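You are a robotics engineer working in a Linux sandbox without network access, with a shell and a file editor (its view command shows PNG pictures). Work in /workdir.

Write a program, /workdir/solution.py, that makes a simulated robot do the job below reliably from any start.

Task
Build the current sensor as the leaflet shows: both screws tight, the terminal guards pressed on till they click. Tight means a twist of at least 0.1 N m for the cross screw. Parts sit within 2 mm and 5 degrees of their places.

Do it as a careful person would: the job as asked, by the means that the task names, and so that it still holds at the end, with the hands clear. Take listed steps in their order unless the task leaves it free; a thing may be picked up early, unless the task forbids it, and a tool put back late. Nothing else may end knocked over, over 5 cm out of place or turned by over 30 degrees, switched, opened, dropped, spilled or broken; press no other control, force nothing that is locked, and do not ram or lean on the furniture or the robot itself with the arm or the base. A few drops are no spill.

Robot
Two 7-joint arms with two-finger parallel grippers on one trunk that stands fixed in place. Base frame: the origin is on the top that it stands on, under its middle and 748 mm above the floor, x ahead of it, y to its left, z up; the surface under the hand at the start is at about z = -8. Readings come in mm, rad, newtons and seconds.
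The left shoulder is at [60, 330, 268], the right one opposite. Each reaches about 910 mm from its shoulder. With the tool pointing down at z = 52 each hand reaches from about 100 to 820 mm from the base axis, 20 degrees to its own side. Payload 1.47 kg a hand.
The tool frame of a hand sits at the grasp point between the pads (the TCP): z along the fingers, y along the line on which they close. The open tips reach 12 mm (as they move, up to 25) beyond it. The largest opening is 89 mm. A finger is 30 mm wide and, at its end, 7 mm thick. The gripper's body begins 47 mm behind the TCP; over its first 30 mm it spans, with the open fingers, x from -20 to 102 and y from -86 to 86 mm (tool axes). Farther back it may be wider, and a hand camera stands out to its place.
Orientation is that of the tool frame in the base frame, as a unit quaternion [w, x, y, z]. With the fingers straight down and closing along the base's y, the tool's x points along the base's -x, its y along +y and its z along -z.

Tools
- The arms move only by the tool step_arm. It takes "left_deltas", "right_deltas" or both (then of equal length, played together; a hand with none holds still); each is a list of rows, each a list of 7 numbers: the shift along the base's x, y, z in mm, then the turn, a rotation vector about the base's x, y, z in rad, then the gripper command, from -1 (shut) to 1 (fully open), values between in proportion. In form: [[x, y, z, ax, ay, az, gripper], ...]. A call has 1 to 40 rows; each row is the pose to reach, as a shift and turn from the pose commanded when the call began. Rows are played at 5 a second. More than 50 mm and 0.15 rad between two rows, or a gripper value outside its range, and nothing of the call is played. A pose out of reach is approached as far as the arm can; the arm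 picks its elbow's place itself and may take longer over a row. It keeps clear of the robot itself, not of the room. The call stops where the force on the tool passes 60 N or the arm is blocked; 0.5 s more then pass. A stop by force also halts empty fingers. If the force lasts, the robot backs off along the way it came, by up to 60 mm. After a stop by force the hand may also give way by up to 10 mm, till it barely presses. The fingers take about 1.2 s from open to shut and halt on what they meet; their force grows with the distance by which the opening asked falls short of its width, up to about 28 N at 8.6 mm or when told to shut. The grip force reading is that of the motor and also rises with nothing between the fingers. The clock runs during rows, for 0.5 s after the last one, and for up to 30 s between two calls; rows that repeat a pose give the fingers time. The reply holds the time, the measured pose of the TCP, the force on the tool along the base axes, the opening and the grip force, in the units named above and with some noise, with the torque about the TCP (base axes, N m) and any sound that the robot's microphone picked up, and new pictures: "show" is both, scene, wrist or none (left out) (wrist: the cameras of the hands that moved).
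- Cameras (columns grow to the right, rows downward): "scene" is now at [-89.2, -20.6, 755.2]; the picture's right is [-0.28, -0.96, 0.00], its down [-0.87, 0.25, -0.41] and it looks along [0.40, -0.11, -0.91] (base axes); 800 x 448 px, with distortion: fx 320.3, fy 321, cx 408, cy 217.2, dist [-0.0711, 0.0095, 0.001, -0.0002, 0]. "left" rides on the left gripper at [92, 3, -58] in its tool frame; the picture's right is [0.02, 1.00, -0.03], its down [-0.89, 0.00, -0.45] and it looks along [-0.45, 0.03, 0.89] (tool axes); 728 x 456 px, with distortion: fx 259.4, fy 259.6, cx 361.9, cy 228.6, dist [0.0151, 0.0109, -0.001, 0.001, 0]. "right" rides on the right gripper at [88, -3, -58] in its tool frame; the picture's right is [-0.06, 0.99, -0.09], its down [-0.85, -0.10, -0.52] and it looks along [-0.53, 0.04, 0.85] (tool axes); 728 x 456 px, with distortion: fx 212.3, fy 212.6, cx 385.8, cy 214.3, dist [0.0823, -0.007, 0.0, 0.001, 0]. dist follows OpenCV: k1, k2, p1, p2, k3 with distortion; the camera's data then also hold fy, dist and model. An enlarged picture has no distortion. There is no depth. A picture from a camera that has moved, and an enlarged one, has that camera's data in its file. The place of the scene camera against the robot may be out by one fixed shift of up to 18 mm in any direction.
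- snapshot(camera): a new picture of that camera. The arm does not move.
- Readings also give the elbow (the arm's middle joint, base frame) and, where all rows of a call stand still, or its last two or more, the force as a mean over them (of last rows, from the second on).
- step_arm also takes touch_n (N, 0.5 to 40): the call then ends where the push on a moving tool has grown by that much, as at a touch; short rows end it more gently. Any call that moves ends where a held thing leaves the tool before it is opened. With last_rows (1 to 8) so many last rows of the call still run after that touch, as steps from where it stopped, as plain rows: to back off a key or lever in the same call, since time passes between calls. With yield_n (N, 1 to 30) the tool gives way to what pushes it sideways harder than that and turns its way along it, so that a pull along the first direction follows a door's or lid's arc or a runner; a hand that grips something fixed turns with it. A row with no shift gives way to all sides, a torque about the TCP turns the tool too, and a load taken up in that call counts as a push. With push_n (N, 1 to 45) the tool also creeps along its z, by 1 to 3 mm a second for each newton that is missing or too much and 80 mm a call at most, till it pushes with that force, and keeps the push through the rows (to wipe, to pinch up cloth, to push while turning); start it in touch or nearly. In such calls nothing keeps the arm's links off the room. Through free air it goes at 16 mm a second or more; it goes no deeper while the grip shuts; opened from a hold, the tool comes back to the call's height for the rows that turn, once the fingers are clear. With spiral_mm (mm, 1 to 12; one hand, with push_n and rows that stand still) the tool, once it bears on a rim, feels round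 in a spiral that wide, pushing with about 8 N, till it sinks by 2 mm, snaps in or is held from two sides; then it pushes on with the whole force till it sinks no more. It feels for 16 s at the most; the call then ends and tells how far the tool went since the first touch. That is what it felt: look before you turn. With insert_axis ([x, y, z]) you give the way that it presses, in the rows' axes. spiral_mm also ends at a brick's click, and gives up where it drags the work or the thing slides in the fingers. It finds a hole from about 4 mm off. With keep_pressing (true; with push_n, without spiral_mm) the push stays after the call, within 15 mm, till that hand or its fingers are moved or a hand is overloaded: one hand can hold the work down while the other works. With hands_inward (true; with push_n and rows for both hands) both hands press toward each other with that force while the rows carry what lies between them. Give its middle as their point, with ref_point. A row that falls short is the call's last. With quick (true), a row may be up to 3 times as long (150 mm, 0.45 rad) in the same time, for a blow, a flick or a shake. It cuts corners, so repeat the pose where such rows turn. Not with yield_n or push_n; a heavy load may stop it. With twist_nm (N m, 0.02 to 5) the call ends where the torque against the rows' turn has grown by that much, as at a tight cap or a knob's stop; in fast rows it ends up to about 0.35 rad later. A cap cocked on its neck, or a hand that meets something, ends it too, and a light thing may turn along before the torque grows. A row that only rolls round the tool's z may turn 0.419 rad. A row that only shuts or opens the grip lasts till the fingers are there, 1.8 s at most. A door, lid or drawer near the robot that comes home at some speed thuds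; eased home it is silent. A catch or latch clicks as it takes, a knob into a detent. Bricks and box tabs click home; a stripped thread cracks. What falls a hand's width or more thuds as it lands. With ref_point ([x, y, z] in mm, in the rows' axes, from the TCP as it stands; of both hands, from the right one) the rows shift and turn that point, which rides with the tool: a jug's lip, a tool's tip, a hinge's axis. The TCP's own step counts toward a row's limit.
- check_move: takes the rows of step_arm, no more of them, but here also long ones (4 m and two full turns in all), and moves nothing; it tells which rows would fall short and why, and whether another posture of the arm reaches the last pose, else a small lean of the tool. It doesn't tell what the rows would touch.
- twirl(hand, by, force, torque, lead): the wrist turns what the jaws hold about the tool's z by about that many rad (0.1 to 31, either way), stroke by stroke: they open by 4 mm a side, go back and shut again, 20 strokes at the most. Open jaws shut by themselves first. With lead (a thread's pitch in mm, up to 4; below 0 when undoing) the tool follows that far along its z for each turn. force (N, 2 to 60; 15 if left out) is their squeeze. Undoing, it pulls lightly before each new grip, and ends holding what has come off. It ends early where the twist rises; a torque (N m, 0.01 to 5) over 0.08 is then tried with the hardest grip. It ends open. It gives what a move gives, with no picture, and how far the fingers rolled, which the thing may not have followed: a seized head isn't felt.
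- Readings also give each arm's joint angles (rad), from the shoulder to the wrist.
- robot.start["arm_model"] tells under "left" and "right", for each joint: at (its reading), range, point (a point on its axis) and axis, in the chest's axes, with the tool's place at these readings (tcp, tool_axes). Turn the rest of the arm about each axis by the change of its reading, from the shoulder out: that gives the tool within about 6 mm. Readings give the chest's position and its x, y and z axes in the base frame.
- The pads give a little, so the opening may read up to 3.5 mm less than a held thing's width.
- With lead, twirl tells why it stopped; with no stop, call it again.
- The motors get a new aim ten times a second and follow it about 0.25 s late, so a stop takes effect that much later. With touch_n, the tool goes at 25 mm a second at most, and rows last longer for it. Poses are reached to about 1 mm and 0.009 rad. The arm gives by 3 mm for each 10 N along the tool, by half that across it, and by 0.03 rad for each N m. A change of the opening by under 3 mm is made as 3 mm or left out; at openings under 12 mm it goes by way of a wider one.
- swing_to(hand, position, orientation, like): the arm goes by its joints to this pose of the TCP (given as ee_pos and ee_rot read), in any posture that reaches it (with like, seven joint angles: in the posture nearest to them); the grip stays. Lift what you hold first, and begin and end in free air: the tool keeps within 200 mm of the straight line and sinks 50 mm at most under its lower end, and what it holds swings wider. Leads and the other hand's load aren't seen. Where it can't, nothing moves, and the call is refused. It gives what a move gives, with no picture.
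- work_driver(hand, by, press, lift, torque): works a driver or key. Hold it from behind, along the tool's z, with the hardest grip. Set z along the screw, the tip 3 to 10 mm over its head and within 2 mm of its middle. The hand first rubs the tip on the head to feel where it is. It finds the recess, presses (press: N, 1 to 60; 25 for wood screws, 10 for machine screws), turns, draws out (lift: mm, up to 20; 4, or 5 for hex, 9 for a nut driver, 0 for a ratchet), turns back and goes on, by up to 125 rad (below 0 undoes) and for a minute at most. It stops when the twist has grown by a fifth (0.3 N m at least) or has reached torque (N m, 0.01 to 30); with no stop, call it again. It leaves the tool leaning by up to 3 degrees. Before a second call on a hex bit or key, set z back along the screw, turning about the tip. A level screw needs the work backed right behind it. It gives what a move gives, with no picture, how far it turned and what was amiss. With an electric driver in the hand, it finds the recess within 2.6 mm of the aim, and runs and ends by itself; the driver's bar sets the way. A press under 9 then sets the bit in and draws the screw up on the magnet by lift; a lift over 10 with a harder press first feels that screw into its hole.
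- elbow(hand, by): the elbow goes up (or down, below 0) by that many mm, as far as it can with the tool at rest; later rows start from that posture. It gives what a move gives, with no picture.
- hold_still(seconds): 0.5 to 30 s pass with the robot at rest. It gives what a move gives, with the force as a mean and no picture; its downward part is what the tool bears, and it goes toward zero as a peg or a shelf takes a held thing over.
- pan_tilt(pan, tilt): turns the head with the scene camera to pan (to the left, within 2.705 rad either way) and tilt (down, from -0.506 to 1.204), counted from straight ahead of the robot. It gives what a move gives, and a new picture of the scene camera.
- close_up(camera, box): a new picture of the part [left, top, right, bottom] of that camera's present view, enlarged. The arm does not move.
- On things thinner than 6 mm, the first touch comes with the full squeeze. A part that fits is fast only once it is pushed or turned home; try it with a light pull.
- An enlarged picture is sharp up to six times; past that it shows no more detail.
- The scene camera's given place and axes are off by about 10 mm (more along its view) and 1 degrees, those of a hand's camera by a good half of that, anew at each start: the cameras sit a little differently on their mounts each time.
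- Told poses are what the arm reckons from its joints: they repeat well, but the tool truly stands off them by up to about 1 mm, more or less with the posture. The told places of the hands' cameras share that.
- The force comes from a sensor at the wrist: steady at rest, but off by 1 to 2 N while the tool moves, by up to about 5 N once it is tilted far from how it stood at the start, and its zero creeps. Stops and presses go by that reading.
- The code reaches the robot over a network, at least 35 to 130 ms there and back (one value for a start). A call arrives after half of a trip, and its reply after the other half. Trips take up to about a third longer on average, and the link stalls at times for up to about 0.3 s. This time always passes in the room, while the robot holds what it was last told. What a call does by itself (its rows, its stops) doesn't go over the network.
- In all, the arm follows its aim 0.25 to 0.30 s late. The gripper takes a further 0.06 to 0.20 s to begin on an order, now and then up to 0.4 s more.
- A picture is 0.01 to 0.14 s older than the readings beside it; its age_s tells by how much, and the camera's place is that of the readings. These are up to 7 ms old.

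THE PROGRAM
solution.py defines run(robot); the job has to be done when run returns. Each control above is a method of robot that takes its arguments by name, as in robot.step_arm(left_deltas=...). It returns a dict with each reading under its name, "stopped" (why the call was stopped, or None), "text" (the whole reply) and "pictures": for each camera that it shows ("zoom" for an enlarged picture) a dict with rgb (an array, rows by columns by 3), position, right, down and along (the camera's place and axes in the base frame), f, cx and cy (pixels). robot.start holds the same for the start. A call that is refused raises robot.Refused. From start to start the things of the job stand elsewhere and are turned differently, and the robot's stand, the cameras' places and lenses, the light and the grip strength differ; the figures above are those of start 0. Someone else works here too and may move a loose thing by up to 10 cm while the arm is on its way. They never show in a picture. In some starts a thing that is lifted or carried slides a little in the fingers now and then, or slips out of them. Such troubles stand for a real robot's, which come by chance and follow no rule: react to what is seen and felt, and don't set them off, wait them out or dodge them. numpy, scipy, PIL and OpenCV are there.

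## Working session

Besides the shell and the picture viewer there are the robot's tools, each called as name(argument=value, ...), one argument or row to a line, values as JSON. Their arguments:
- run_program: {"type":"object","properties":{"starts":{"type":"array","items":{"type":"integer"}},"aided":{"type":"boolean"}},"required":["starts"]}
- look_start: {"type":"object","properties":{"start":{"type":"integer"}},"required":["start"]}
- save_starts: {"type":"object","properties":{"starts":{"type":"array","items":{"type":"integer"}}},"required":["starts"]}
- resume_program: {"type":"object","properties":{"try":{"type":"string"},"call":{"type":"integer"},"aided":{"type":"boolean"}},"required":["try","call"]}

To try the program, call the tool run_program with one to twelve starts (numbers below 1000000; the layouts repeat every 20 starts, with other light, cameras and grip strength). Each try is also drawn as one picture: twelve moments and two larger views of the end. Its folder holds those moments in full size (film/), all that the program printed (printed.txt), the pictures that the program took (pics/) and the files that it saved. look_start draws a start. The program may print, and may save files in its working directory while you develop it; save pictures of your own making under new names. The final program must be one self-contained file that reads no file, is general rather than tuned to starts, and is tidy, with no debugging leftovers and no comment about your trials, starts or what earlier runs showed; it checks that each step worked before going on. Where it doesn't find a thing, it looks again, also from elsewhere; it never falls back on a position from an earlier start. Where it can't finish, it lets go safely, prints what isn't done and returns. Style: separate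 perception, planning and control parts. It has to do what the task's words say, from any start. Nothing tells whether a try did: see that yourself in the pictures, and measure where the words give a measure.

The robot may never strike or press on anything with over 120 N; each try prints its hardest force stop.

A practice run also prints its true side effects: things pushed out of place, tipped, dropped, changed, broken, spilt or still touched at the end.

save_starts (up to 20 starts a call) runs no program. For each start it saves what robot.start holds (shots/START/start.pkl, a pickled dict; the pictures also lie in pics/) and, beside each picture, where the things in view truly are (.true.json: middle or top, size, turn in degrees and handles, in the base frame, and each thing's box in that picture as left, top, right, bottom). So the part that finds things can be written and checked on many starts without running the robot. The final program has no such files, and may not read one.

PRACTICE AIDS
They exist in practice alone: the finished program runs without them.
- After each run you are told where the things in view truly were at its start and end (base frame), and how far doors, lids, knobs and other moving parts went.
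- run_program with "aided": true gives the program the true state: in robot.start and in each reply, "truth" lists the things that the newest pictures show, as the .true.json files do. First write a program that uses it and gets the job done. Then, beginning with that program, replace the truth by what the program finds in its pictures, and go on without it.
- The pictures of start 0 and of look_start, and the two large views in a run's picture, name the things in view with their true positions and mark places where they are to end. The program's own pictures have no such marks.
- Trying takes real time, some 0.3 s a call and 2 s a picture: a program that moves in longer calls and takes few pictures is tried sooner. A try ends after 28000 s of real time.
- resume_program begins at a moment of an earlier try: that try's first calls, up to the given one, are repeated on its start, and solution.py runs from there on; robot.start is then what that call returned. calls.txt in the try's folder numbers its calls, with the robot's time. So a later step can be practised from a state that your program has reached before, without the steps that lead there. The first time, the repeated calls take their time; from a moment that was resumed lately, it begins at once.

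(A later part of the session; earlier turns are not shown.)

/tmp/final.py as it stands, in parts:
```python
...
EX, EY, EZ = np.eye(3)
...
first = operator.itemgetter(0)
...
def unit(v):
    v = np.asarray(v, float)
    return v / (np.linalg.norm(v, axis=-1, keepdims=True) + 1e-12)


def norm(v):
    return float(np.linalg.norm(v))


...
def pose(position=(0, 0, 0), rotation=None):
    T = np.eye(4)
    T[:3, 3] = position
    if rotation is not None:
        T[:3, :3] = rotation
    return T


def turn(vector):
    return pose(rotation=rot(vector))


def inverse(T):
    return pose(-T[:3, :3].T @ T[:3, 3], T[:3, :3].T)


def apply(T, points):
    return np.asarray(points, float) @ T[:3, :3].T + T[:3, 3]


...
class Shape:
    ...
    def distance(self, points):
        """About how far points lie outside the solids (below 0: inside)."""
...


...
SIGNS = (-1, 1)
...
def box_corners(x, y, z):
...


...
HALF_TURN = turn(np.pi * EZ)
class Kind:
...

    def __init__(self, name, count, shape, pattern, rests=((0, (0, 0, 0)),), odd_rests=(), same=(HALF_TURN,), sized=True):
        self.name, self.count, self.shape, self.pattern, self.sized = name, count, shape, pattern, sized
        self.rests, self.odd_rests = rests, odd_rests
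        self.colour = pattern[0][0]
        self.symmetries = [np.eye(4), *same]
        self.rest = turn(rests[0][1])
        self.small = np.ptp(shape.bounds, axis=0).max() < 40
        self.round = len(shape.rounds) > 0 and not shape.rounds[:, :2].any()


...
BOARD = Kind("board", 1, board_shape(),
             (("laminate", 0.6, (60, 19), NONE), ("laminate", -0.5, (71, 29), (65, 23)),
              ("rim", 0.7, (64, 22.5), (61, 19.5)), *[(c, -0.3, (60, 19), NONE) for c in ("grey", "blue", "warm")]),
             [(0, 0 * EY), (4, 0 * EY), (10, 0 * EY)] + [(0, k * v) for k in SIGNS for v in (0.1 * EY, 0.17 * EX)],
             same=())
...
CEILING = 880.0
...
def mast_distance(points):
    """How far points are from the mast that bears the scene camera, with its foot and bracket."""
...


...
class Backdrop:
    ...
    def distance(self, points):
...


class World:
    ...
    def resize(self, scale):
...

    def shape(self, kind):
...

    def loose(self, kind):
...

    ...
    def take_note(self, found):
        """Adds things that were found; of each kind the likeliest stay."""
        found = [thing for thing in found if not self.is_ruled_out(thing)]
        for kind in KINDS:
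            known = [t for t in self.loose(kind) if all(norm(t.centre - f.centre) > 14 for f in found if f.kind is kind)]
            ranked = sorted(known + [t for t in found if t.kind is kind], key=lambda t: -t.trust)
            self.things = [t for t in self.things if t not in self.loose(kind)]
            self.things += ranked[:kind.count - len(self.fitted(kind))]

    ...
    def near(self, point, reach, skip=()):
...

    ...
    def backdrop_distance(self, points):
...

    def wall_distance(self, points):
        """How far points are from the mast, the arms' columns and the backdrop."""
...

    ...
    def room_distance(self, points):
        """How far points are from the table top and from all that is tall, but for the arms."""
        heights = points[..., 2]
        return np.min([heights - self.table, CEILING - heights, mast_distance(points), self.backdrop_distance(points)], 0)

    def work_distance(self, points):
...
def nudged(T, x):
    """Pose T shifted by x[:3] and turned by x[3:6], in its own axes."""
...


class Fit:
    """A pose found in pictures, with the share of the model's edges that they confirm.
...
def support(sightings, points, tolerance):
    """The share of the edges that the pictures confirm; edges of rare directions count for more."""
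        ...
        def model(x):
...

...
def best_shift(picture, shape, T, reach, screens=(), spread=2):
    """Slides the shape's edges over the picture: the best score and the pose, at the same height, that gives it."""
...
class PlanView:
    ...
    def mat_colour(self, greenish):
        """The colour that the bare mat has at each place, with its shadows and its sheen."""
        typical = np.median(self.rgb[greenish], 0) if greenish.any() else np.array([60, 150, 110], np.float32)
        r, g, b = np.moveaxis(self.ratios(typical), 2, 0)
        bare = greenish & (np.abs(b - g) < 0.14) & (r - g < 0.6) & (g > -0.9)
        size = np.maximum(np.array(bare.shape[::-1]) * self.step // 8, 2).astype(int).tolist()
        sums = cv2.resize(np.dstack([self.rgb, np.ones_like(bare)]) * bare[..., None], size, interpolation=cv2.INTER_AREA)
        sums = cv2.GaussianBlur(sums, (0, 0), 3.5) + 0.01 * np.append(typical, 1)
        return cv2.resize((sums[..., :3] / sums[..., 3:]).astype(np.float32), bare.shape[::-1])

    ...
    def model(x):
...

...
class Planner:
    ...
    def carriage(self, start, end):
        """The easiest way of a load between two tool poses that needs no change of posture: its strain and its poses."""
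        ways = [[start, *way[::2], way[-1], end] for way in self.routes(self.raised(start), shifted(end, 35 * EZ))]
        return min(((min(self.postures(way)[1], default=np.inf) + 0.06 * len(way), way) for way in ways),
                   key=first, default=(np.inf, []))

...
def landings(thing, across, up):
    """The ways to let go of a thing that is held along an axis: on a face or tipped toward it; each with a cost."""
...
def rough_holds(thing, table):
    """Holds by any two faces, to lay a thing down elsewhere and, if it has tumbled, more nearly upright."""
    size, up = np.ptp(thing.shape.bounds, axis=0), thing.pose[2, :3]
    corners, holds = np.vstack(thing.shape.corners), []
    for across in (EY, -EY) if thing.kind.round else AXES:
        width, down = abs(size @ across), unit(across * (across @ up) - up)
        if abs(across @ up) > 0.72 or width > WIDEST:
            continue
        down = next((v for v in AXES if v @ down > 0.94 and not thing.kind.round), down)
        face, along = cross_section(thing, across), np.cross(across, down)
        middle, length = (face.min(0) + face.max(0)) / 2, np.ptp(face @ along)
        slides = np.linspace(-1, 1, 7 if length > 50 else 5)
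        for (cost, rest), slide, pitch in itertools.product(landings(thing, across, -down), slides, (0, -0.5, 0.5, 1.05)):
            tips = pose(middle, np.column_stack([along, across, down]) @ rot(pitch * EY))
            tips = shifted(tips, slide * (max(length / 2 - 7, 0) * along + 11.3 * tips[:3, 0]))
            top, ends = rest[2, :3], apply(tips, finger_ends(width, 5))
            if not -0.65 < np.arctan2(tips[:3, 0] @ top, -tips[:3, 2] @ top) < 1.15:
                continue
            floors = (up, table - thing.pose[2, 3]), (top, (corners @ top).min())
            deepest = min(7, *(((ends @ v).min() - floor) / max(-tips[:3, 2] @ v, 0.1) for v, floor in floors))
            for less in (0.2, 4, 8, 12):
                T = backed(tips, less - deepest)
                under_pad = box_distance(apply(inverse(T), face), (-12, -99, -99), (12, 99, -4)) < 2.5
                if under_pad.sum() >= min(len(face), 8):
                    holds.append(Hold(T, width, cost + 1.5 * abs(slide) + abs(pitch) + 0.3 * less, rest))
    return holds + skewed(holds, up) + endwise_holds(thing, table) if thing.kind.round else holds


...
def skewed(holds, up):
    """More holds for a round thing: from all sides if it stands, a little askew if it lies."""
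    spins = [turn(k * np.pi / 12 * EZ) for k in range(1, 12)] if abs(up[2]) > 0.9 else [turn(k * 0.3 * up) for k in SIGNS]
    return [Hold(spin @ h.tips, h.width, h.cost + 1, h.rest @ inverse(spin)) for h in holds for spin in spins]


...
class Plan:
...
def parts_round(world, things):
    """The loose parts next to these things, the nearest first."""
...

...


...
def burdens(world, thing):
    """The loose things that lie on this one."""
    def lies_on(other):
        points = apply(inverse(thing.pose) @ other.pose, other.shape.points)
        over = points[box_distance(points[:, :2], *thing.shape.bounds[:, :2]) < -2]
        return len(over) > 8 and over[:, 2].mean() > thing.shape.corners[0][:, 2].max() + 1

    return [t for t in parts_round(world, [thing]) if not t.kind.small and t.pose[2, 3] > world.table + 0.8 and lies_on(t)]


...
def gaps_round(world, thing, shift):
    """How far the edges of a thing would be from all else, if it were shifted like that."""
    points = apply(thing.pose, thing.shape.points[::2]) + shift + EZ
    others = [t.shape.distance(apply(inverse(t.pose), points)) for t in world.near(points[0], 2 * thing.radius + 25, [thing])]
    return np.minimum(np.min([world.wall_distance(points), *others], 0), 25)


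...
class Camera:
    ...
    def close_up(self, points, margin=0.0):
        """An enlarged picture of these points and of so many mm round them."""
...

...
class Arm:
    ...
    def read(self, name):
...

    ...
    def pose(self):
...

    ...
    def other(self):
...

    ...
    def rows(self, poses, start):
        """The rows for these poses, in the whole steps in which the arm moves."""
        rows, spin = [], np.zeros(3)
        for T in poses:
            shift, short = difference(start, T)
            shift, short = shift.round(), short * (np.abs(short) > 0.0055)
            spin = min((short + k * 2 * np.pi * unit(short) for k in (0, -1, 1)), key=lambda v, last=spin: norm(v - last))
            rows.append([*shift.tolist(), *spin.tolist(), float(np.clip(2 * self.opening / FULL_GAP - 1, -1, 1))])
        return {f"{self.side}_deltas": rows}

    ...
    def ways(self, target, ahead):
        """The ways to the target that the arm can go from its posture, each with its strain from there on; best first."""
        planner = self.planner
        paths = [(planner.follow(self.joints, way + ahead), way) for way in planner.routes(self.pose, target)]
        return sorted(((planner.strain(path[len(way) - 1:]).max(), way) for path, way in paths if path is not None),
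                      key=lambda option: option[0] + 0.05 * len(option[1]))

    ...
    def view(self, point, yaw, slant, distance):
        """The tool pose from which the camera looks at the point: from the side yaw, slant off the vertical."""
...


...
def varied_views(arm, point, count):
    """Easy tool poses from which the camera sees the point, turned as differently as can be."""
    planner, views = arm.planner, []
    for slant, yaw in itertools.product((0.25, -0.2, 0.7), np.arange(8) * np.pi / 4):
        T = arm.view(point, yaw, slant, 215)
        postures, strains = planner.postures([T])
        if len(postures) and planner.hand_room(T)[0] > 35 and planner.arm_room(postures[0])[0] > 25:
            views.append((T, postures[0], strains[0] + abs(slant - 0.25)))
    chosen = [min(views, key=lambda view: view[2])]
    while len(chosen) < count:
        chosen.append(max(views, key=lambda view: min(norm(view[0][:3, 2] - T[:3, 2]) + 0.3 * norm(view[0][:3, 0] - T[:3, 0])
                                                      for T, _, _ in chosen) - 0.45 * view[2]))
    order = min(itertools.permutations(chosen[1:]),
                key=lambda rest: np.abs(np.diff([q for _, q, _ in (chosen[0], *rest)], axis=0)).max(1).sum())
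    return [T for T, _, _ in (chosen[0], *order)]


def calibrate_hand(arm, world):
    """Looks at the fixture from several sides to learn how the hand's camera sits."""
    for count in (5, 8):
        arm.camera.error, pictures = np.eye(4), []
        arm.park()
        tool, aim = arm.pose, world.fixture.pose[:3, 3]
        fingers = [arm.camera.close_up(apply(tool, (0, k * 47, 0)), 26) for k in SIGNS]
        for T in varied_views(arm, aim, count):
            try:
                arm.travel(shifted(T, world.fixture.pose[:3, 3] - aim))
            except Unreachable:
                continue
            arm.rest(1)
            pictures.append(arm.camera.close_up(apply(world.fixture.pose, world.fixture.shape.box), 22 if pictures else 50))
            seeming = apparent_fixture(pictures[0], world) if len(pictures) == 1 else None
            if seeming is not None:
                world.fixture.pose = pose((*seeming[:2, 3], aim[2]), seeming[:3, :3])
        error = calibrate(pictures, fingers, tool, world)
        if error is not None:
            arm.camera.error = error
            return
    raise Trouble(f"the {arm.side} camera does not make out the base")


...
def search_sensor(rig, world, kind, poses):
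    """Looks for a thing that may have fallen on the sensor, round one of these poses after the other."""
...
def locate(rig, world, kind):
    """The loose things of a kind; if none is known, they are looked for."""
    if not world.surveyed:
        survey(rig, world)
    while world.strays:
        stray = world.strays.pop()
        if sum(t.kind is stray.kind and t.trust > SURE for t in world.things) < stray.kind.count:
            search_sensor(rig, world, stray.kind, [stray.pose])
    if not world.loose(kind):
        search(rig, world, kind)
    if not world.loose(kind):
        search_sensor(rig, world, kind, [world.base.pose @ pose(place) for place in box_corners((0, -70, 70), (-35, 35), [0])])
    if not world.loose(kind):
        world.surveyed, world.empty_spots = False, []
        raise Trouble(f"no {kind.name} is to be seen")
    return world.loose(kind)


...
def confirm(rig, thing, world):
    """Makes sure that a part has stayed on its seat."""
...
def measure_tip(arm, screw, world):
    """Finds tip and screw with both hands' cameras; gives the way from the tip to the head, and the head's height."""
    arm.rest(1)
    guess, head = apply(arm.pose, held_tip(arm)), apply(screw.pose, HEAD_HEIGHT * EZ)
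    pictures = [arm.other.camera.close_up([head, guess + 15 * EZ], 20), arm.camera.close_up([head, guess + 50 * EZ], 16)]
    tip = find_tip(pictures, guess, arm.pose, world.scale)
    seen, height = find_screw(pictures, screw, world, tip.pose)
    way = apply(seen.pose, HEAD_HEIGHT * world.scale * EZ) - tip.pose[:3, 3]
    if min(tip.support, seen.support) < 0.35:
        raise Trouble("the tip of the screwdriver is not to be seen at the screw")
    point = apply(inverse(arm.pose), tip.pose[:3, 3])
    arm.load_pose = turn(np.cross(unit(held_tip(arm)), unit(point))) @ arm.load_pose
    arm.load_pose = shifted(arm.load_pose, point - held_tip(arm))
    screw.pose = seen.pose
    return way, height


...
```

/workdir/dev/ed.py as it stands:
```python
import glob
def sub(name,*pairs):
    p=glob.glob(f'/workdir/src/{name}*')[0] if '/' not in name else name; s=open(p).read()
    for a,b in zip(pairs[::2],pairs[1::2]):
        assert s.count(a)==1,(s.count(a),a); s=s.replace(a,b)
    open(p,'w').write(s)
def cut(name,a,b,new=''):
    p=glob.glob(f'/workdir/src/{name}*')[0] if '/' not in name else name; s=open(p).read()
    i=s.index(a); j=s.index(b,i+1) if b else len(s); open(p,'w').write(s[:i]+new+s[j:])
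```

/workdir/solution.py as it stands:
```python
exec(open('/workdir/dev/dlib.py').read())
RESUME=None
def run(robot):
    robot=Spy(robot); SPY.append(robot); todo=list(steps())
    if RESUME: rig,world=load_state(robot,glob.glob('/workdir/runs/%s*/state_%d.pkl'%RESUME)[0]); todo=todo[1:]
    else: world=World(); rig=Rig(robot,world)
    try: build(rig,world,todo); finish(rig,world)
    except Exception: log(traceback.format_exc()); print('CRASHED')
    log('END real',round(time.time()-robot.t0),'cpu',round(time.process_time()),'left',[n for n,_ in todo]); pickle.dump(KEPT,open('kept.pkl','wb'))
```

```bash
cd /workdir && sed -n '335,400p' src/44_grasps.py; cat src/24_calibrate.py src/28_track.py | grep -v '# DEV$'; sed -n '168,180p' src/16_models.py; sed -n '245,268p' src/20_picture.py
```

```text
def pushing_holds(thing, yaw, table):
    """The poses of the shut fingers behind a thing that is to be pushed in this direction."""
    frame = pose((*thing.centre[:2], 0), rot(yaw * EZ))
    corners = apply(inverse(frame) @ thing.pose, np.vstack(thing.shape.corners))
    (rear, _, bottom), height = corners.min(0), np.ptp(corners[:, 2])
    for k, offset in itertools.product(range(4), (0, -1, 1)):
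        behind, aside = (10, 9) if k % 2 else (19, 3)
        tips = tool_down((rear - behind, offset * aside, max(bottom, table) + min(0.4 * height, 6.5)), k * QUARTER)
        yield Hold(inverse(thing.pose) @ frame @ tips, 0, abs(offset) - k % 2)


def plan_pushing(planners, world, thing):
    """The best plan to push a thing with the shut fingers to where there is more room round it."""
    plans = []
    for cost, yaw, length in sorted(free_shifts(world, thing)):
        places = [shifted(thing.pose, d * rot(yaw * EZ) @ EX) for d in range(0, length + 1, 15)]
        for hold in pushing_holds(thing, yaw, world.table) if len(plans) < 20 else ():
            tools = [place @ hold.tool for place in places]
            if all(finger_room(world, T, 0, 0, [thing]) > 1 and standoff(world, T, 0, thing) >= 50 for T in tools):
                efforts = {arm: max(planner.effort(tools[i], 50) for i in (0, -1)) for arm, planner in planners.items()}
                plans += [Plan(arm, thing, hold, 0, cost + hold.cost + effort, places[-1])
                          for arm, effort in efforts.items() if effort < np.inf]
    return cheapest(plans)


def driving_effort(planner, screw):
    """How awkward it is for an arm to stand the screwdriver on a screw."""
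    return min(planner.effort(tool_down(screw.pose[:3, 3] + 185 * EZ, k * QUARTER), 45) for k in range(4))


def plan_handing(planners, world, driver, efforts):
    """The best plan to bring the screwdriver to the other hand, given the effort of working it for each side."""
    def meetings(planner, _):
        return [(efforts[-planner.side], meeting_pose(-planner.side))]

    return plan_carrying(planners, world, driver, nose_holds(world.scale), meetings)


def plan_returning(planners, world, driver):
    """The best plan to bring the screwdriver to where it lay at first."""
    return plan_carrying(planners, world, driver, nose_holds(world.scale), lambda *_: [(0, world.homes[DRIVER])])


def easiest(planners, tools):
    """Of the arms and the tool poses, the pair that is least awkward."""
    return min(itertools.product(planners, tools), key=lambda pair: planners[pair[0]].effort(pair[1], 40))
def find_fixture(picture, world, low, high, yaws, step):
    view = PlanView(picture, low, high, world.table + PLATE_THICKNESS + 3, step)
    found = view.peaks(FIXTURE_PATTERN, yaws, world.scale, 0.3, 60, 1)
    return shifted(found[0][1], -3 * EZ) if found else None


def apparent_fixture(picture, world):
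    """The pose that the fixture seems to have in a picture whose camera is off its told pose."""
    middle, yaw = world.fixture.pose[:2, 3], heading(world.fixture.pose)
    T = find_fixture(picture, world, middle - 180, middle + 180, yaw + np.linspace(-0.12, 0.12, 7), 2)
    if T is None:
        return None
    for spread, reach, stride in ((6, 9, 0.025), (2, 3, 0.008)):
        options = []
        for farther, spin in itertools.product(np.arange(-4, 5) * stride, np.arange(-2, 3) * stride):
            moved = pose(T[:3, 3] + farther * (T[:3, 3] - picture.eye), rot(EZ * spin) @ T[:3, :3])
            options.append(best_shift(picture, world.fixture.shape, moved, reach, [(world.base.shape, moved)], spread))
        T = max(options, key=first)[1]
    return T


def rough_camera_error(pictures, seeming, world):
    """The camera's error and the fixture's pose that explain how the fixture seemed to stand."""
    corners = lifted(rectangle(*world.fixture.shape.bounds[1, :2]), 3)
    pixels = [p.project(apply(T, corners)) for p, T in zip(pictures, seeming)]
    sigma = np.array([6, 6, 6, 0.012, 0.012, 0.012, 30, 30, 10, 0.001, 0.001, 0.1])

    def misfit(x):
        points = apply(nudged(world.fixture.pose, x[6:]), corners)
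        return np.concatenate([x / sigma] + [(p.pixels(apply(inverse(nudged(p.camera, x)), points)) - u).ravel() / 2
                                             for p, u in zip(pictures, pixels)])

    x = least_squares(misfit, np.zeros(12), x_scale=sigma, loss="soft_l1").x
    return nudged(np.eye(4), x), nudged(world.fixture.pose, x[6:])


def refine_camera_error(pictures, things, reach):
    """Fits the things' edges in all pictures; moves cameras and things, and gives the camera's shift and a size factor."""
    pairs = list(itertools.product(range(len(pictures)), range(len(things))))
    sightings = [Sighting(pictures[i], *things[k].screen, reach, [t.screen for t in things if t is not things[k]])
                 for i, k in pairs]
    sigma = np.concatenate([[0.02], np.repeat([5, 0.01], 3), np.tile([5, 5, 5, 0.003, 0.003, 0.05], len(things)),
                            np.tile(np.repeat([0.15, 0.0006], 3), len(pictures))])

    def model(x):
        error, *nudges = x[1:].reshape(-1, 6)
        return [apply(inverse(nudged(nudged(pictures[i].camera, error), nudges[len(things) + i]))
                      @ nudged(things[k].pose, nudges[k]), s.points * (1 + k * x[0])) for (i, k), s in zip(pairs, sightings)]

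    x = settle(sightings, model, np.zeros(len(sigma)), sigma, reach / 3)
    for picture in pictures:
        picture.camera = nudged(picture.camera, x[1:])
    for k, thing in enumerate(things):
        thing.pose = nudged(thing.pose, x[7 + 6 * k:])
    return nudged(np.eye(4), x[1:]), 1 + x[0]


def find_base(pictures, world):
    """Finds the base in the fixture, either way round, and its size."""
    options = []
    for factor, spin in itertools.product(np.linspace(0.93, 1.09, 11) / world.scale, np.linspace(-0.04, 0.04, 5)):
        shape, T = world.base.shape.scaled(factor), world.fixture.pose @ turn(EZ * spin)
        shifts = [best_shift(p, shape, T, 7) for p in pictures[:2]]
        options.append((sum(score for score, _ in shifts), factor, max(shifts, key=first)[1]))
    _, factor, T = max(options, key=first)
    world.resize(world.scale * factor)
    return max((fit_pose(pictures, world.base.shape, T @ turn(EZ * way_round), (2, 2, 0.3, 0, 0, 0.02), 1.0,
                         [world.fixture.screen]) for way_round in (0, np.pi)), key=lambda fit: fit.support).pose


def error_by_fingers(pictures, error, tool):
    """Corrects a hand camera's error so that it sees the fingers where they are."""
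    for picture in pictures:
        picture.camera, picture.screens = picture.camera @ error, []
    fit = fit_pose(pictures, fingers_shape(), tool, (0.5, 0.5, 1, 0, 0, 0.005), 2.5, frame=tool)
    camera = pictures[0].camera
    return inverse(camera) @ tool @ inverse(fit.pose) @ camera if fit.support > 0.55 else np.eye(4)


def calibrate(pictures, finger_pictures, tool, world):
    """Finds a hand camera's error, the size of the parts and the poses of fixture and base; None if it can't."""
    seeming = [apparent_fixture(p, world) for p in pictures]
    pictures, seeming = [p for p, T in zip(pictures, seeming) if T is not None], [T for T in seeming if T is not None]
    if len(pictures) < 3:
        return None
    error, world.fixture.pose = rough_camera_error(pictures, seeming, world)
    for picture in pictures:
        picture.camera = picture.camera @ error
    for reach in (3, 2, 1.2, 0.8):
        error = error @ refine_camera_error(pictures, [world.fixture], reach)[0]
    world.base.pose = find_base(pictures, world)
    for reach in (1.0, 0.6, 0.6):
        shift, factor = refine_camera_error(pictures, [world.fixture, world.base], reach)
        error = error @ shift
        world.resize(world.scale * factor)
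    fit = fit_pose(pictures, *world.base.screen, (1, 1, 0.3, 0, 0, 0.01), 0.6, [world.fixture.screen])
    shift = error_by_fingers(finger_pictures, error, tool)
    rise = np.mean([(p.camera @ shift - p.camera)[2, 3] for p in pictures])
    for thing in (world.fixture, world.base):
        thing.pose = pose(thing.pose[:3, 3] + rise * EZ, rot(EZ * heading(thing.pose)))
    world.table = world.fixture.pose[2, 3] - PLATE_THICKNESS
    return error @ shift if fit.support > 0.3 else None
def screens_round(world, thing):
    return [t.screen for t in world.near(thing.centre, thing.radius + 25, [thing])]


def find_again(picture, thing, reach):
    """Looks for a resting thing within reach of its last pose, turned as it was."""
    crop = picture.cropped(apply(thing.pose, thing.shape.box), reach + 6)
    _, T = best_shift(crop, thing.shape, thing.pose, reach, spread=crop.spread(thing.centre, 1.3))
    _, T = swivelled(crop, thing.shape, T, 1.5 / thing.radius, 2, 0.5)
    lean = 0.04 if tilt(thing.pose) > 0.03 or len(thing.kind.rests) > 1 else 0.005
    return fit_pose([crop], thing.shape, T, (4, 4, 50 * lean, lean, lean, 0.1), 1.5 if thing.kind.small else 2.5)


def intrusion(thing, T, world):
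    """How deep the thing would stick in the table or in other things at this pose."""
    points = apply(T, np.vstack([thing.shape.points, [corners.mean(0) for corners in thing.shape.corners]]))
    sure = [t for t in world.near(points.mean(0), thing.radius, [thing]) if t.trust > SURE]
    return max(0, world.table - points[:, 2].min(), *(-t.shape.distance(apply(inverse(t.pose), points)).min() for t in sure))


def fit_resting(pictures, thing, T, world):
    """The exact pose of a resting thing near pose T; it lies flat on the table unless the pictures tell otherwise."""
    screens = screens_round(world, thing)
    fit = fit_pose(pictures, thing.shape, T, (3, 3, 3, 0.1, 0.1, 0.1), 1.8, screens)
    flat = flattened(thing.kind, thing.shape, fit.pose, world.table, pictures[0].eye)
    if flat is not None:
        lying = fit_pose(pictures, thing.shape, flat, (3, 3, 0.3, 0, 0, 0.1), 1.1, screens)
        lying.merit += 0.05
        fit = likeliest([fit, lying])
    fit.pose = unrolled(thing.kind, fit.pose)
    fit.merit -= 0.15 * np.clip(intrusion(thing, fit.pose, world) - 1.2, 0, 3)
    return fit


def find_on_table(pictures, thing, world):
    """Finds a thing that lies on the table near its last pose, on whichever face."""
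    kind = thing.kind
    fits = [fit_resting(pictures, thing, best_place(pictures, thing.shape, thing.pose, 8, 4)[1], world)]
    pixel = pictures[0].project(apply(thing.pose, pattern_middle(kind, thing.shape)))
    for rests in (kind.rests, *([rest] for rest in kind.odd_rests)):
        T = best_fit(pictures[0], kind, world, pixel, bearing(thing), rests, screens_round(world, thing), 13).pose
        fits.append(fit_resting(pictures, thing, T, world))
        fits[-1].merit += 0.02 * (rests is kind.rests)
    return likeliest(fits)


def find_anyhow(pictures, thing, world, reach):
    """Finds a thing that lies in any way, also tipped or on other things, within reach of its last place."""
    random, kind, shape = np.random.default_rng(0), thing.kind, thing.shape
    rests, guesses = [*kind.rests, *kind.odd_rests], []
    heights = (8, 45) if world.on_fixture(thing.centre) else (0, 14)
    for _ in range(2000):
        yaw = random.uniform(0, 2 * np.pi) if kind.small else np.pi * random.integers(2) + random.normal(0, reach / 100)
        lean = rot(random.normal(0, random.uniform(0, min(16 / thing.radius, 0.5)), 3) * (1, 1, 0))
        rest = 0, rotvec(lean @ rot(rests[random.integers(len(rests))][1]))
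        T = resting_pose(kind, shape, rest, (world.table + random.uniform(*heights)) * EZ, bearing(thing) + yaw)
        middle = apply(T, shape.bounds.mean(0))
        T = shifted(T, pictures[0].at_height(pictures[0].project(thing.centre), middle[2]) - middle)
        guesses.append(best_shift(pictures[0], shape, T, reach, spread=pictures[0].spread(thing.centre, 2)))

    def rated(T, depth):
        score, T = best_place(pictures, shape, T, 3, depth)
        return score - 0.03 * np.clip(intrusion(thing, T, world) - 1.5, 0, 3), T

    def jolted(T, size):
        return rated(swung(T, apply(T, shape.bounds.mean(0)), T[:3, :3] @ random.normal(0, size / girths)), 5)

    girths = np.sqrt(thing.radius ** 2 - np.ptp(shape.bounds, axis=0) ** 2 / 4)
    guesses = [rated(T, 15) for _, T in [(1, thing.pose), *best_of(guesses, 150)]]
    for count, size in ((40, 2.5), (24, 1.8), (14, 1.2), (8, 0.8)):
        guesses = best_of(guesses, count)
        for _ in range(8):
            guesses = [max(guess, jolted(guess[1], size), key=first) for guess in guesses]
    return likeliest(fit_resting(pictures, thing, T, world) for _, T in guesses)


def find_resting(pictures, thing, world, reach):
    """Finds a resting thing in close pictures from several places."""
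    fit = find_on_table(pictures, thing, world)
    if fit.support < 0.82 or world.on_fixture(thing.centre):
        fit.merit += 0.03
        other = find_anyhow(pictures, thing, world, reach)
        fit = likeliest([fit, other])
    return fit


def find_in_hand(pictures, thing, tool):
    """The pose of a thing between the pads, where it can slide and swivel."""
    frame = tool @ pose((0, 0, 20))
    spin = 0.1 if thing.kind in (BOARD, SCREW) else 0.01
    snug = (0.1, 0.2, 0.1, 0.003, 0.003, spin) if thing.kind.small else (0.3, 0.3, 0.3, 0.005, 0.01, spin)
    fit = fit_pose(pictures, thing.shape, thing.pose, snug, 1.0, frame=frame)
    if fit.support > 0.72:
        return fit
    spreads, guesses = [p.spread(thing.centre, 1) for p in pictures], []
    downward = unit(tool[2, 1] * tool[:3, 1] - EZ)
    slides = np.vstack([np.outer(np.arange(-1, 13), way) for way in [tool[:3, 2], downward][:1 + (tool[2, 2] > -0.95)]])
    swivels = np.arange(-10, 11) * min(0.05, 2 / thing.radius)
    for slide, swivel, twist in itertools.product(slides, swivels, np.arange(-2, 3) * 0.025 if thing.kind is BOARD else [0]):
        T = shifted(frame @ turn((0, swivel, twist)) @ inverse(frame) @ thing.pose, slide)
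        guesses.append((sum(best_shift(p, thing.shape, T, 0, spread=s)[0] for p, s in zip(pictures, spreads)), T))
    slid = best_supported(fit_pose(pictures, thing.shape, T, (0.5, 0.3, 1, 0.005, 0.05, spin), 1.5, frame=frame)
                          for _, T in best_of(guesses, 4))
    return slid if slid.support > np.clip(0.78, fit.support + 0.07, fit.support + 0.2) else fit


def find_base_again(picture, world):
    """The pose of the base, which has some play in the fixture; a hood that sits on it counts with it."""
    base, height = world.base, world.base_home[2, 3]
    shape, screens = base.shape, screens_round(world, base)
    for hood in world.fitted(HOOD):
        if hood.secured:
            shape = shape.joined(hood.shape, pose(hood.seat[:3, 3]))
            screens = [screen for screen in screens if screen[0] is not hood.shape]

    def refined(T):
        fit = fit_pose([picture], shape, T, (2, 2, 0.3, 0.002, 0.002, 0.02), 1.5, screens)
        if abs(fit.pose[2, 3] - height) < 1.3:
            return fit
        return fit_pose([picture], shape, shifted(T, (height - T[2, 3]) * EZ), (2, 2, 0, 0, 0, 0.02), 1.5, screens)

    fits = [refined(base.pose)]
    if fits[0].support < 0.62:
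        spread = picture.spread(base.centre, 1)
        fits.append(refined(max((best_shift(picture, shape, base.pose @ turn(spin * EZ), 10, screens, spread)
                                 for spin in np.linspace(-0.07, 0.07, 11)), key=first)[1]))
    return best_supported(fits)


def triangulate(pictures, shape, guess, anchor, reach, screens=()):
    """Finds a round shape that points at anchor, near a guessed point: in one picture, then along that ray in the other."""
    def pointing(point):
        return pose(point, rot(np.cross(EZ, unit(anchor - point))))

    spreads = [p.spread(guess, 0.6) for p in pictures]
    point = best_shift(pictures[0], shape, pointing(guess), reach, screens, spreads[0])[1][:3, 3]
    ray = unit(point - pictures[0].eye)
    guesses = [pointing(point + ray * (depth + (guess - point) @ ray)) for depth in np.arange(-reach, reach, 0.5)]
    T = max(guesses, key=lambda T: best_shift(pictures[1], shape, T, 0, spread=spreads[1])[0] - 0.01 * norm(T[:3, 3] - guess))
    return fit_pose(pictures, shape, T, (1, 1, 1, 0.02, 0.02, 0), 1.2, screens, pose(T[:3, 3]))


def screw_hole(screw, world):
    return apply(world.base.pose, (*screw.seat[:2, 3], HOOD_TOP * world.scale))


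def find_standing_screw(pictures, screw, world):
    """Fits a screw that stands in its hole; also gives the height of its head over the hood."""
    hole = screw_hole(screw, world)
    fit = best_supported(fit_pose(pictures, screw.shape, pose(hole + height * EZ), (1, 1, 1, 0.02, 0.02, 0), 1.5,
                                  screens_round(world, screw)) for height in range(7))
    return fit, fit.pose[2, 3] - hole[2]


def find_screw(pictures, screw, world, tip):
    """Fits a screw under the screwdriver's tip; also gives the height of its head over the hood."""
    hole, screens = screw_hole(screw, world), [t.screen for t in world.fitted(HOOD)] + [(tip_shape(), tip)]
    fit = best_supported(triangulate(pictures, screw.shape, hole + height * EZ, hole + 1e4 * EZ, 9, screens)
                         for height in (0, 4))
    return fit, fit.pose[2, 3] - hole[2]


def find_tip(pictures, guess, tool, scale):
    """Fits the shaft of the held screwdriver, which may have slid or swivelled; its black end tells where it stops."""
    shape = tip_shape().scaled(scale)
    T = triangulate(pictures, shape, guess, tool[:3, 3], 22).pose
    across = unit(np.cross(T[:3, 2], pictures[0].eye - T[:3, 3]))

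    def blackness(point):
        end = point + np.outer(np.arange(2.5, 13.5, 0.5), T[:3, 2])
        strips = np.array([end, end + 11.5 * T[:3, 2], end + 4 * across, end - 4 * across])
        return np.log(pictures[0].colours(strips).mean(2) + 10).mean(1) @ (-3, 2, 0.5, 0.5)

    heights = apply(inverse(T), guess)[2] + np.arange(-28, 28, 0.5)
    return triangulate(pictures, shape, max(apply(T, np.outer(heights, EZ)), key=blackness), tool[:3, 3], 1)
    return np.sqrt(55.0 ** 2 - (gap / 2 - 9.0) ** 2) - 30.0


def fingers_shape():
    """The pads and plates of the fully open fingers, in the tool frame."""
    s = Shape(1.0)
    for k, (face, half, end, radius) in itertools.product(SIGNS, ((44.7, 14.8, 10.45, 2.9), (51.72, 16.07, 11.86, 4.2))):
        arc = [(half - radius * (1 - np.cos(a)), end - radius * (1 - np.sin(a))) for a in np.linspace(0, np.pi / 2, 4)]
        outline = [(half, -18), *arc, *[(-x, z) for x, z in arc[::-1]], (-half, -18)]
        front, back = ([(x, k * y, z) for x, z in outline] for y in (face, 46.4))
        s.solid(front + back)
        for a, b in [*zip(front, front[1:]), (front[3], back[3])]:
            s.line(a, b)
        bins.append(4 * k + np.round(np.angle(directions * directions.sum().conjugate()) / QUARTER).astype(int) % 4)
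    bins = np.concatenate(bins)
    weights = (np.bincount(bins)[bins] + 8.0) ** -0.5
    return float(trust @ weights / max(weights.sum(), 4))


def fit_pose(pictures, shape, prior, sigma, reach=2.0, screens=(), frame=None):
    """Refines a pose; sigma tells how far it may be off along and about the axes of frame (else: of the base)."""
    frame = pose(apply(prior, shape.bounds.mean(0))) if frame is None else frame
    inside, x = inverse(frame) @ prior, np.zeros(6)
    while True:
        sightings = [Sighting(p, shape, nudged(frame, x) @ inside, reach, screens) for p in pictures]

        def model(x):
            return [apply(inverse(s.picture.camera) @ nudged(frame, x) @ inside, s.points) for s in sightings]

        x = settle(sightings, model, x, np.asarray(sigma, float), reach / 3)
        if reach <= 0.6:
            break
        reach = max(reach * 0.55, 0.6)
    return Fit(nudged(frame, x) @ inside, support(sightings, model(x), shape.roughness), sum(len(s.points) for s in sightings))


def edge_scores(picture, shape, T, offsets, spread, screens=()):
```

```bash
cd /workdir && cp -r src /tmp/src_c11a && cat > /tmp/e.py <<'E'
from ed import *
sub('16_','''    for k, (face, half, end, radius) in itertools.product(SIGNS, ((44.7, 14.8, 10.45, 2.9), (51.72, 16.07, 11.86, 4.2))):
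''','''    pad, plate = (44.7, 14.8, 10.45, 2.9), (51.72, 16.07, 11.86, 4.2)
    for k, (face, half, end, radius) in itertools.product(SIGNS, (pad, plate)):
''')
sub('17_','''rests=((0, (0, 0, 0)),), odd_rests=(), same=(HALF_TURN,), sized=True):''','''rests=((0, 0 * EZ),), odd_rests=(), same=(HALF_TURN,), sized=True):''')
sub('18_','''            known = [t for t in self.loose(kind) if all(norm(t.centre - f.centre) > 14 for f in found if f.kind is kind)]
            ranked = sorted(known + [t for t in found if t.kind is kind], key=lambda t: -t.trust)
''','''            new = [thing for thing in found if thing.kind is kind]
            known = [old for old in self.loose(kind) if all(norm(old.centre - t.centre) > 14 for t in new)]
            ranked = sorted(known + new, key=lambda t: -t.trust)
''','''        heights = points[..., 2]
        return np.min([heights - self.table, CEILING - heights, mast_distance(points), self.backdrop_distance(points)], 0)
''','''        z = points[..., 2]
        return np.min([z - self.table, CEILING - z, mast_distance(points), self.backdrop_distance(points)], 0)
''')
sub('20_','''    return Fit(nudged(frame, x) @ inside, support(sightings, model(x), shape.roughness), sum(len(s.points) for s in sightings))
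''','''    count = sum(len(s.points) for s in sightings)
    return Fit(nudged(frame, x) @ inside, support(sightings, model(x), shape.roughness), count)
''')
sub('22_','''        sums = cv2.resize(np.dstack([self.rgb, np.ones_like(bare)]) * bare[..., None], size, interpolation=cv2.INTER_AREA)
''','''        sums = cv2.resize(np.dstack([self.rgb * bare[..., None], bare]), size, interpolation=cv2.INTER_AREA)
''')
sub('24_','''Fits the things' edges in all pictures; moves cameras and things, and gives the camera's shift and a size factor.''','''Moves cameras and things till the edges fit in all pictures; gives the camera's shift and a size factor.''',
'''        return [apply(inverse(nudged(nudged(pictures[i].camera, error), nudges[len(things) + i]))
                      @ nudged(things[k].pose, nudges[k]), s.points * (1 + k * x[0])) for (i, k), s in zip(pairs, sightings)]
''','''        cameras = [nudged(nudged(p.camera, error), nudge) for p, nudge in zip(pictures, nudges[len(things):])]
        return [apply(inverse(cameras[i]) @ nudged(things[k].pose, nudges[k]), s.points * (1 + k * x[0]))
                for (i, k), s in zip(pairs, sightings)]
''')
sub('28_','''    return max(0, world.table - points[:, 2].min(), *(-t.shape.distance(apply(inverse(t.pose), points)).min() for t in sure))
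''','''    depths = [-t.shape.distance(apply(inverse(t.pose), points)).min() for t in sure]
    return max(0, world.table - points[:, 2].min(), *depths)
''','''    for slide, swivel, twist in itertools.product(slides, swivels, np.arange(-2, 3) * 0.025 if thing.kind is BOARD else [0]):
''','''    twists = np.arange(-2, 3) * 0.025 if thing.kind is BOARD else [0]
    for slide, swivel, twist in itertools.product(slides, swivels, twists):
''','''Finds a round shape that points at anchor, near a guessed point: in one picture, then along that ray in the other.''','''Finds a round shape that points at anchor, near a guess: in one picture, then along that ray in the other.''',
'''    T = max(guesses, key=lambda T: best_shift(pictures[1], shape, T, 0, spread=spreads[1])[0] - 0.01 * norm(T[:3, 3] - guess))
''','''    _, T = max(((best_shift(pictures[1], shape, T, 0, spread=spreads[1])[0] - 0.01 * norm(T[:3, 3] - guess), T)
                for T in guesses), key=first)
''')
sub('42_','''The easiest way of a load between two tool poses that needs no change of posture: its strain and its poses.''','''The strain and the poses of a load's easiest way between two tool poses, with no change of posture.''')
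sub('44_','''        slides = np.linspace(-1, 1, 7 if length > 50 else 5)
        for (cost, rest), slide, pitch in itertools.product(landings(thing, across, -down), slides, (0, -0.5, 0.5, 1.05)):
''','''        slides, pitches = np.linspace(-1, 1, 7 if length > 50 else 5), (0, -0.5, 0.5, 1.05)
        for (cost, rest), slide, pitch in itertools.product(landings(thing, across, -down), slides, pitches):
''','''    spins = [turn(k * np.pi / 12 * EZ) for k in range(1, 12)] if abs(up[2]) > 0.9 else [turn(k * 0.3 * up) for k in SIGNS]
''','''    stands = abs(up[2]) > 0.9
    spins = [turn(k * np.pi / 12 * EZ) for k in range(1, 12)] if stands else [turn(k * 0.3 * up) for k in SIGNS]
''','''    return [t for t in parts_round(world, [thing]) if not t.kind.small and t.pose[2, 3] > world.table + 0.8 and lies_on(t)]
''','''    raised = [t for t in parts_round(world, [thing]) if t.pose[2, 3] > world.table + 0.8]
    return [t for t in raised if not t.kind.small and lies_on(t)]
''','''    others = [t.shape.distance(apply(inverse(t.pose), points)) for t in world.near(points[0], 2 * thing.radius + 25, [thing])]
    return np.minimum(np.min([world.wall_distance(points), *others], 0), 25)
''','''    others = world.near(points[0], 2 * thing.radius + 25, [thing])
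    gaps = [t.shape.distance(apply(inverse(t.pose), points)) for t in others]
    return np.minimum(np.min([world.wall_distance(points), *gaps], 0), 25)
''')
sub('50_','''            spin = min((short + k * 2 * np.pi * unit(short) for k in (0, -1, 1)), key=lambda v, last=spin: norm(v - last))
''','''            alike = short + 2 * np.pi * np.outer((0, -1, 1), unit(short))
            spin = alike[np.linalg.norm(alike - spin, axis=1).argmin()]
''','''The ways to the target that the arm can go from its posture, each with its strain from there on; best first.''','''The ways that the arm can go from its posture to the target, with the strain from there on; best first.''')
sub('60_','''    chosen = [min(views, key=lambda view: view[2])]
    while len(chosen) < count:
        chosen.append(max(views, key=lambda view: min(norm(view[0][:3, 2] - T[:3, 2]) + 0.3 * norm(view[0][:3, 0] - T[:3, 0])
                                                      for T, _, _ in chosen) - 0.45 * view[2]))
''','''    chosen = [min(views, key=lambda view: view[2])]

    def novelty(view):
        changes = [(view[0] - T)[:3] for T, _, _ in chosen]
        return min(norm(change[:, 2]) + 0.3 * norm(change[:, 0]) for change in changes) - 0.45 * view[2]

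    while len(chosen) < count:
        chosen.append(max(views, key=novelty))
''','''            pictures.append(arm.camera.close_up(apply(world.fixture.pose, world.fixture.shape.box), 22 if pictures else 50))
''','''            margin = 22 if pictures else 50
            pictures.append(arm.camera.close_up(apply(world.fixture.pose, world.fixture.shape.box), margin))
''')
sub('64_','''        search_sensor(rig, world, kind, [world.base.pose @ pose(place) for place in box_corners((0, -70, 70), (-35, 35), [0])])
''','''        places = box_corners((0, -70, 70), (-35, 35), [0])
        search_sensor(rig, world, kind, [world.base.pose @ pose(place) for place in places])
''')
sub('66_','''    pictures = [arm.other.camera.close_up([head, guess + 15 * EZ], 20), arm.camera.close_up([head, guess + 50 * EZ], 16)]
''','''    pictures = [arm.other.camera.close_up([head, guess + 15 * EZ], 20),
                arm.camera.close_up([head, guess + 50 * EZ], 16)]
''')
E
cd dev; PYTHONPATH=. python3 /tmp/e.py; cd ..; python3 dev/build.py install; grep -n "^# [A-Z]" solution.py; grep -n "log(\|keep(\|SPY\|\.note\|open(\|DEV" solution.py | grep -v "np.log\|is_open"; python3 -c "import solution"; rm -rf __pycache__
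```

```text
undefined [] unused [] []
3232 lines; long: 0
18:# Geometry (poses are 4 x 4 matrices, lengths in mm)
100:# Models of the things
229:# Sizes at scale 1. The base's x runs along it, its y toward the two pins, its z up from its underside.
661:# Perception: pictures and the fit of edge models to them
962:# Perception: finding things by their colour and outline
1511:# Planning: arm postures and free ways
1775:# Planning: where the parts go and how they are held
2160:# Control: arms and cameras
2466:# The job: getting to know the place
2530:# The job: finding, taking and laying down
2839:# The job: fitting the parts
3019:# The job: tightening the screws with the screwdriver
3145:# The job as a whole
```

```bash
cd /workdir && python3 - <<'E'
p='src/18_world.py'; s=open(p).read()
bar='# '+'-'*94+'\n'
s=bar+'# What is known about the table\n'+bar+'\n# Grades of trust in a thing that was seen, by the share of its edges that the pictures confirm.\n'+s
open(p,'w').write(s)
E
head -8 src/18_world.py; python3 dev/build.py install; cp solution.py /workdir/dev/final_051.py
```

```text
# ----------------------------------------------------------------------------------------------
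# What is known about the table
# ----------------------------------------------------------------------------------------------

# Grades of trust in a thing that was seen, by the share of its edges that the pictures confirm.
PLAIN, CERTAIN, SURE, LIKELY, ODD_REST_DOUBT = 0.75, 0.68, 0.55, 0.33, 0.12
CEILING = 880.0

undefined [] unused [] []
3237 lines; long: 0
```

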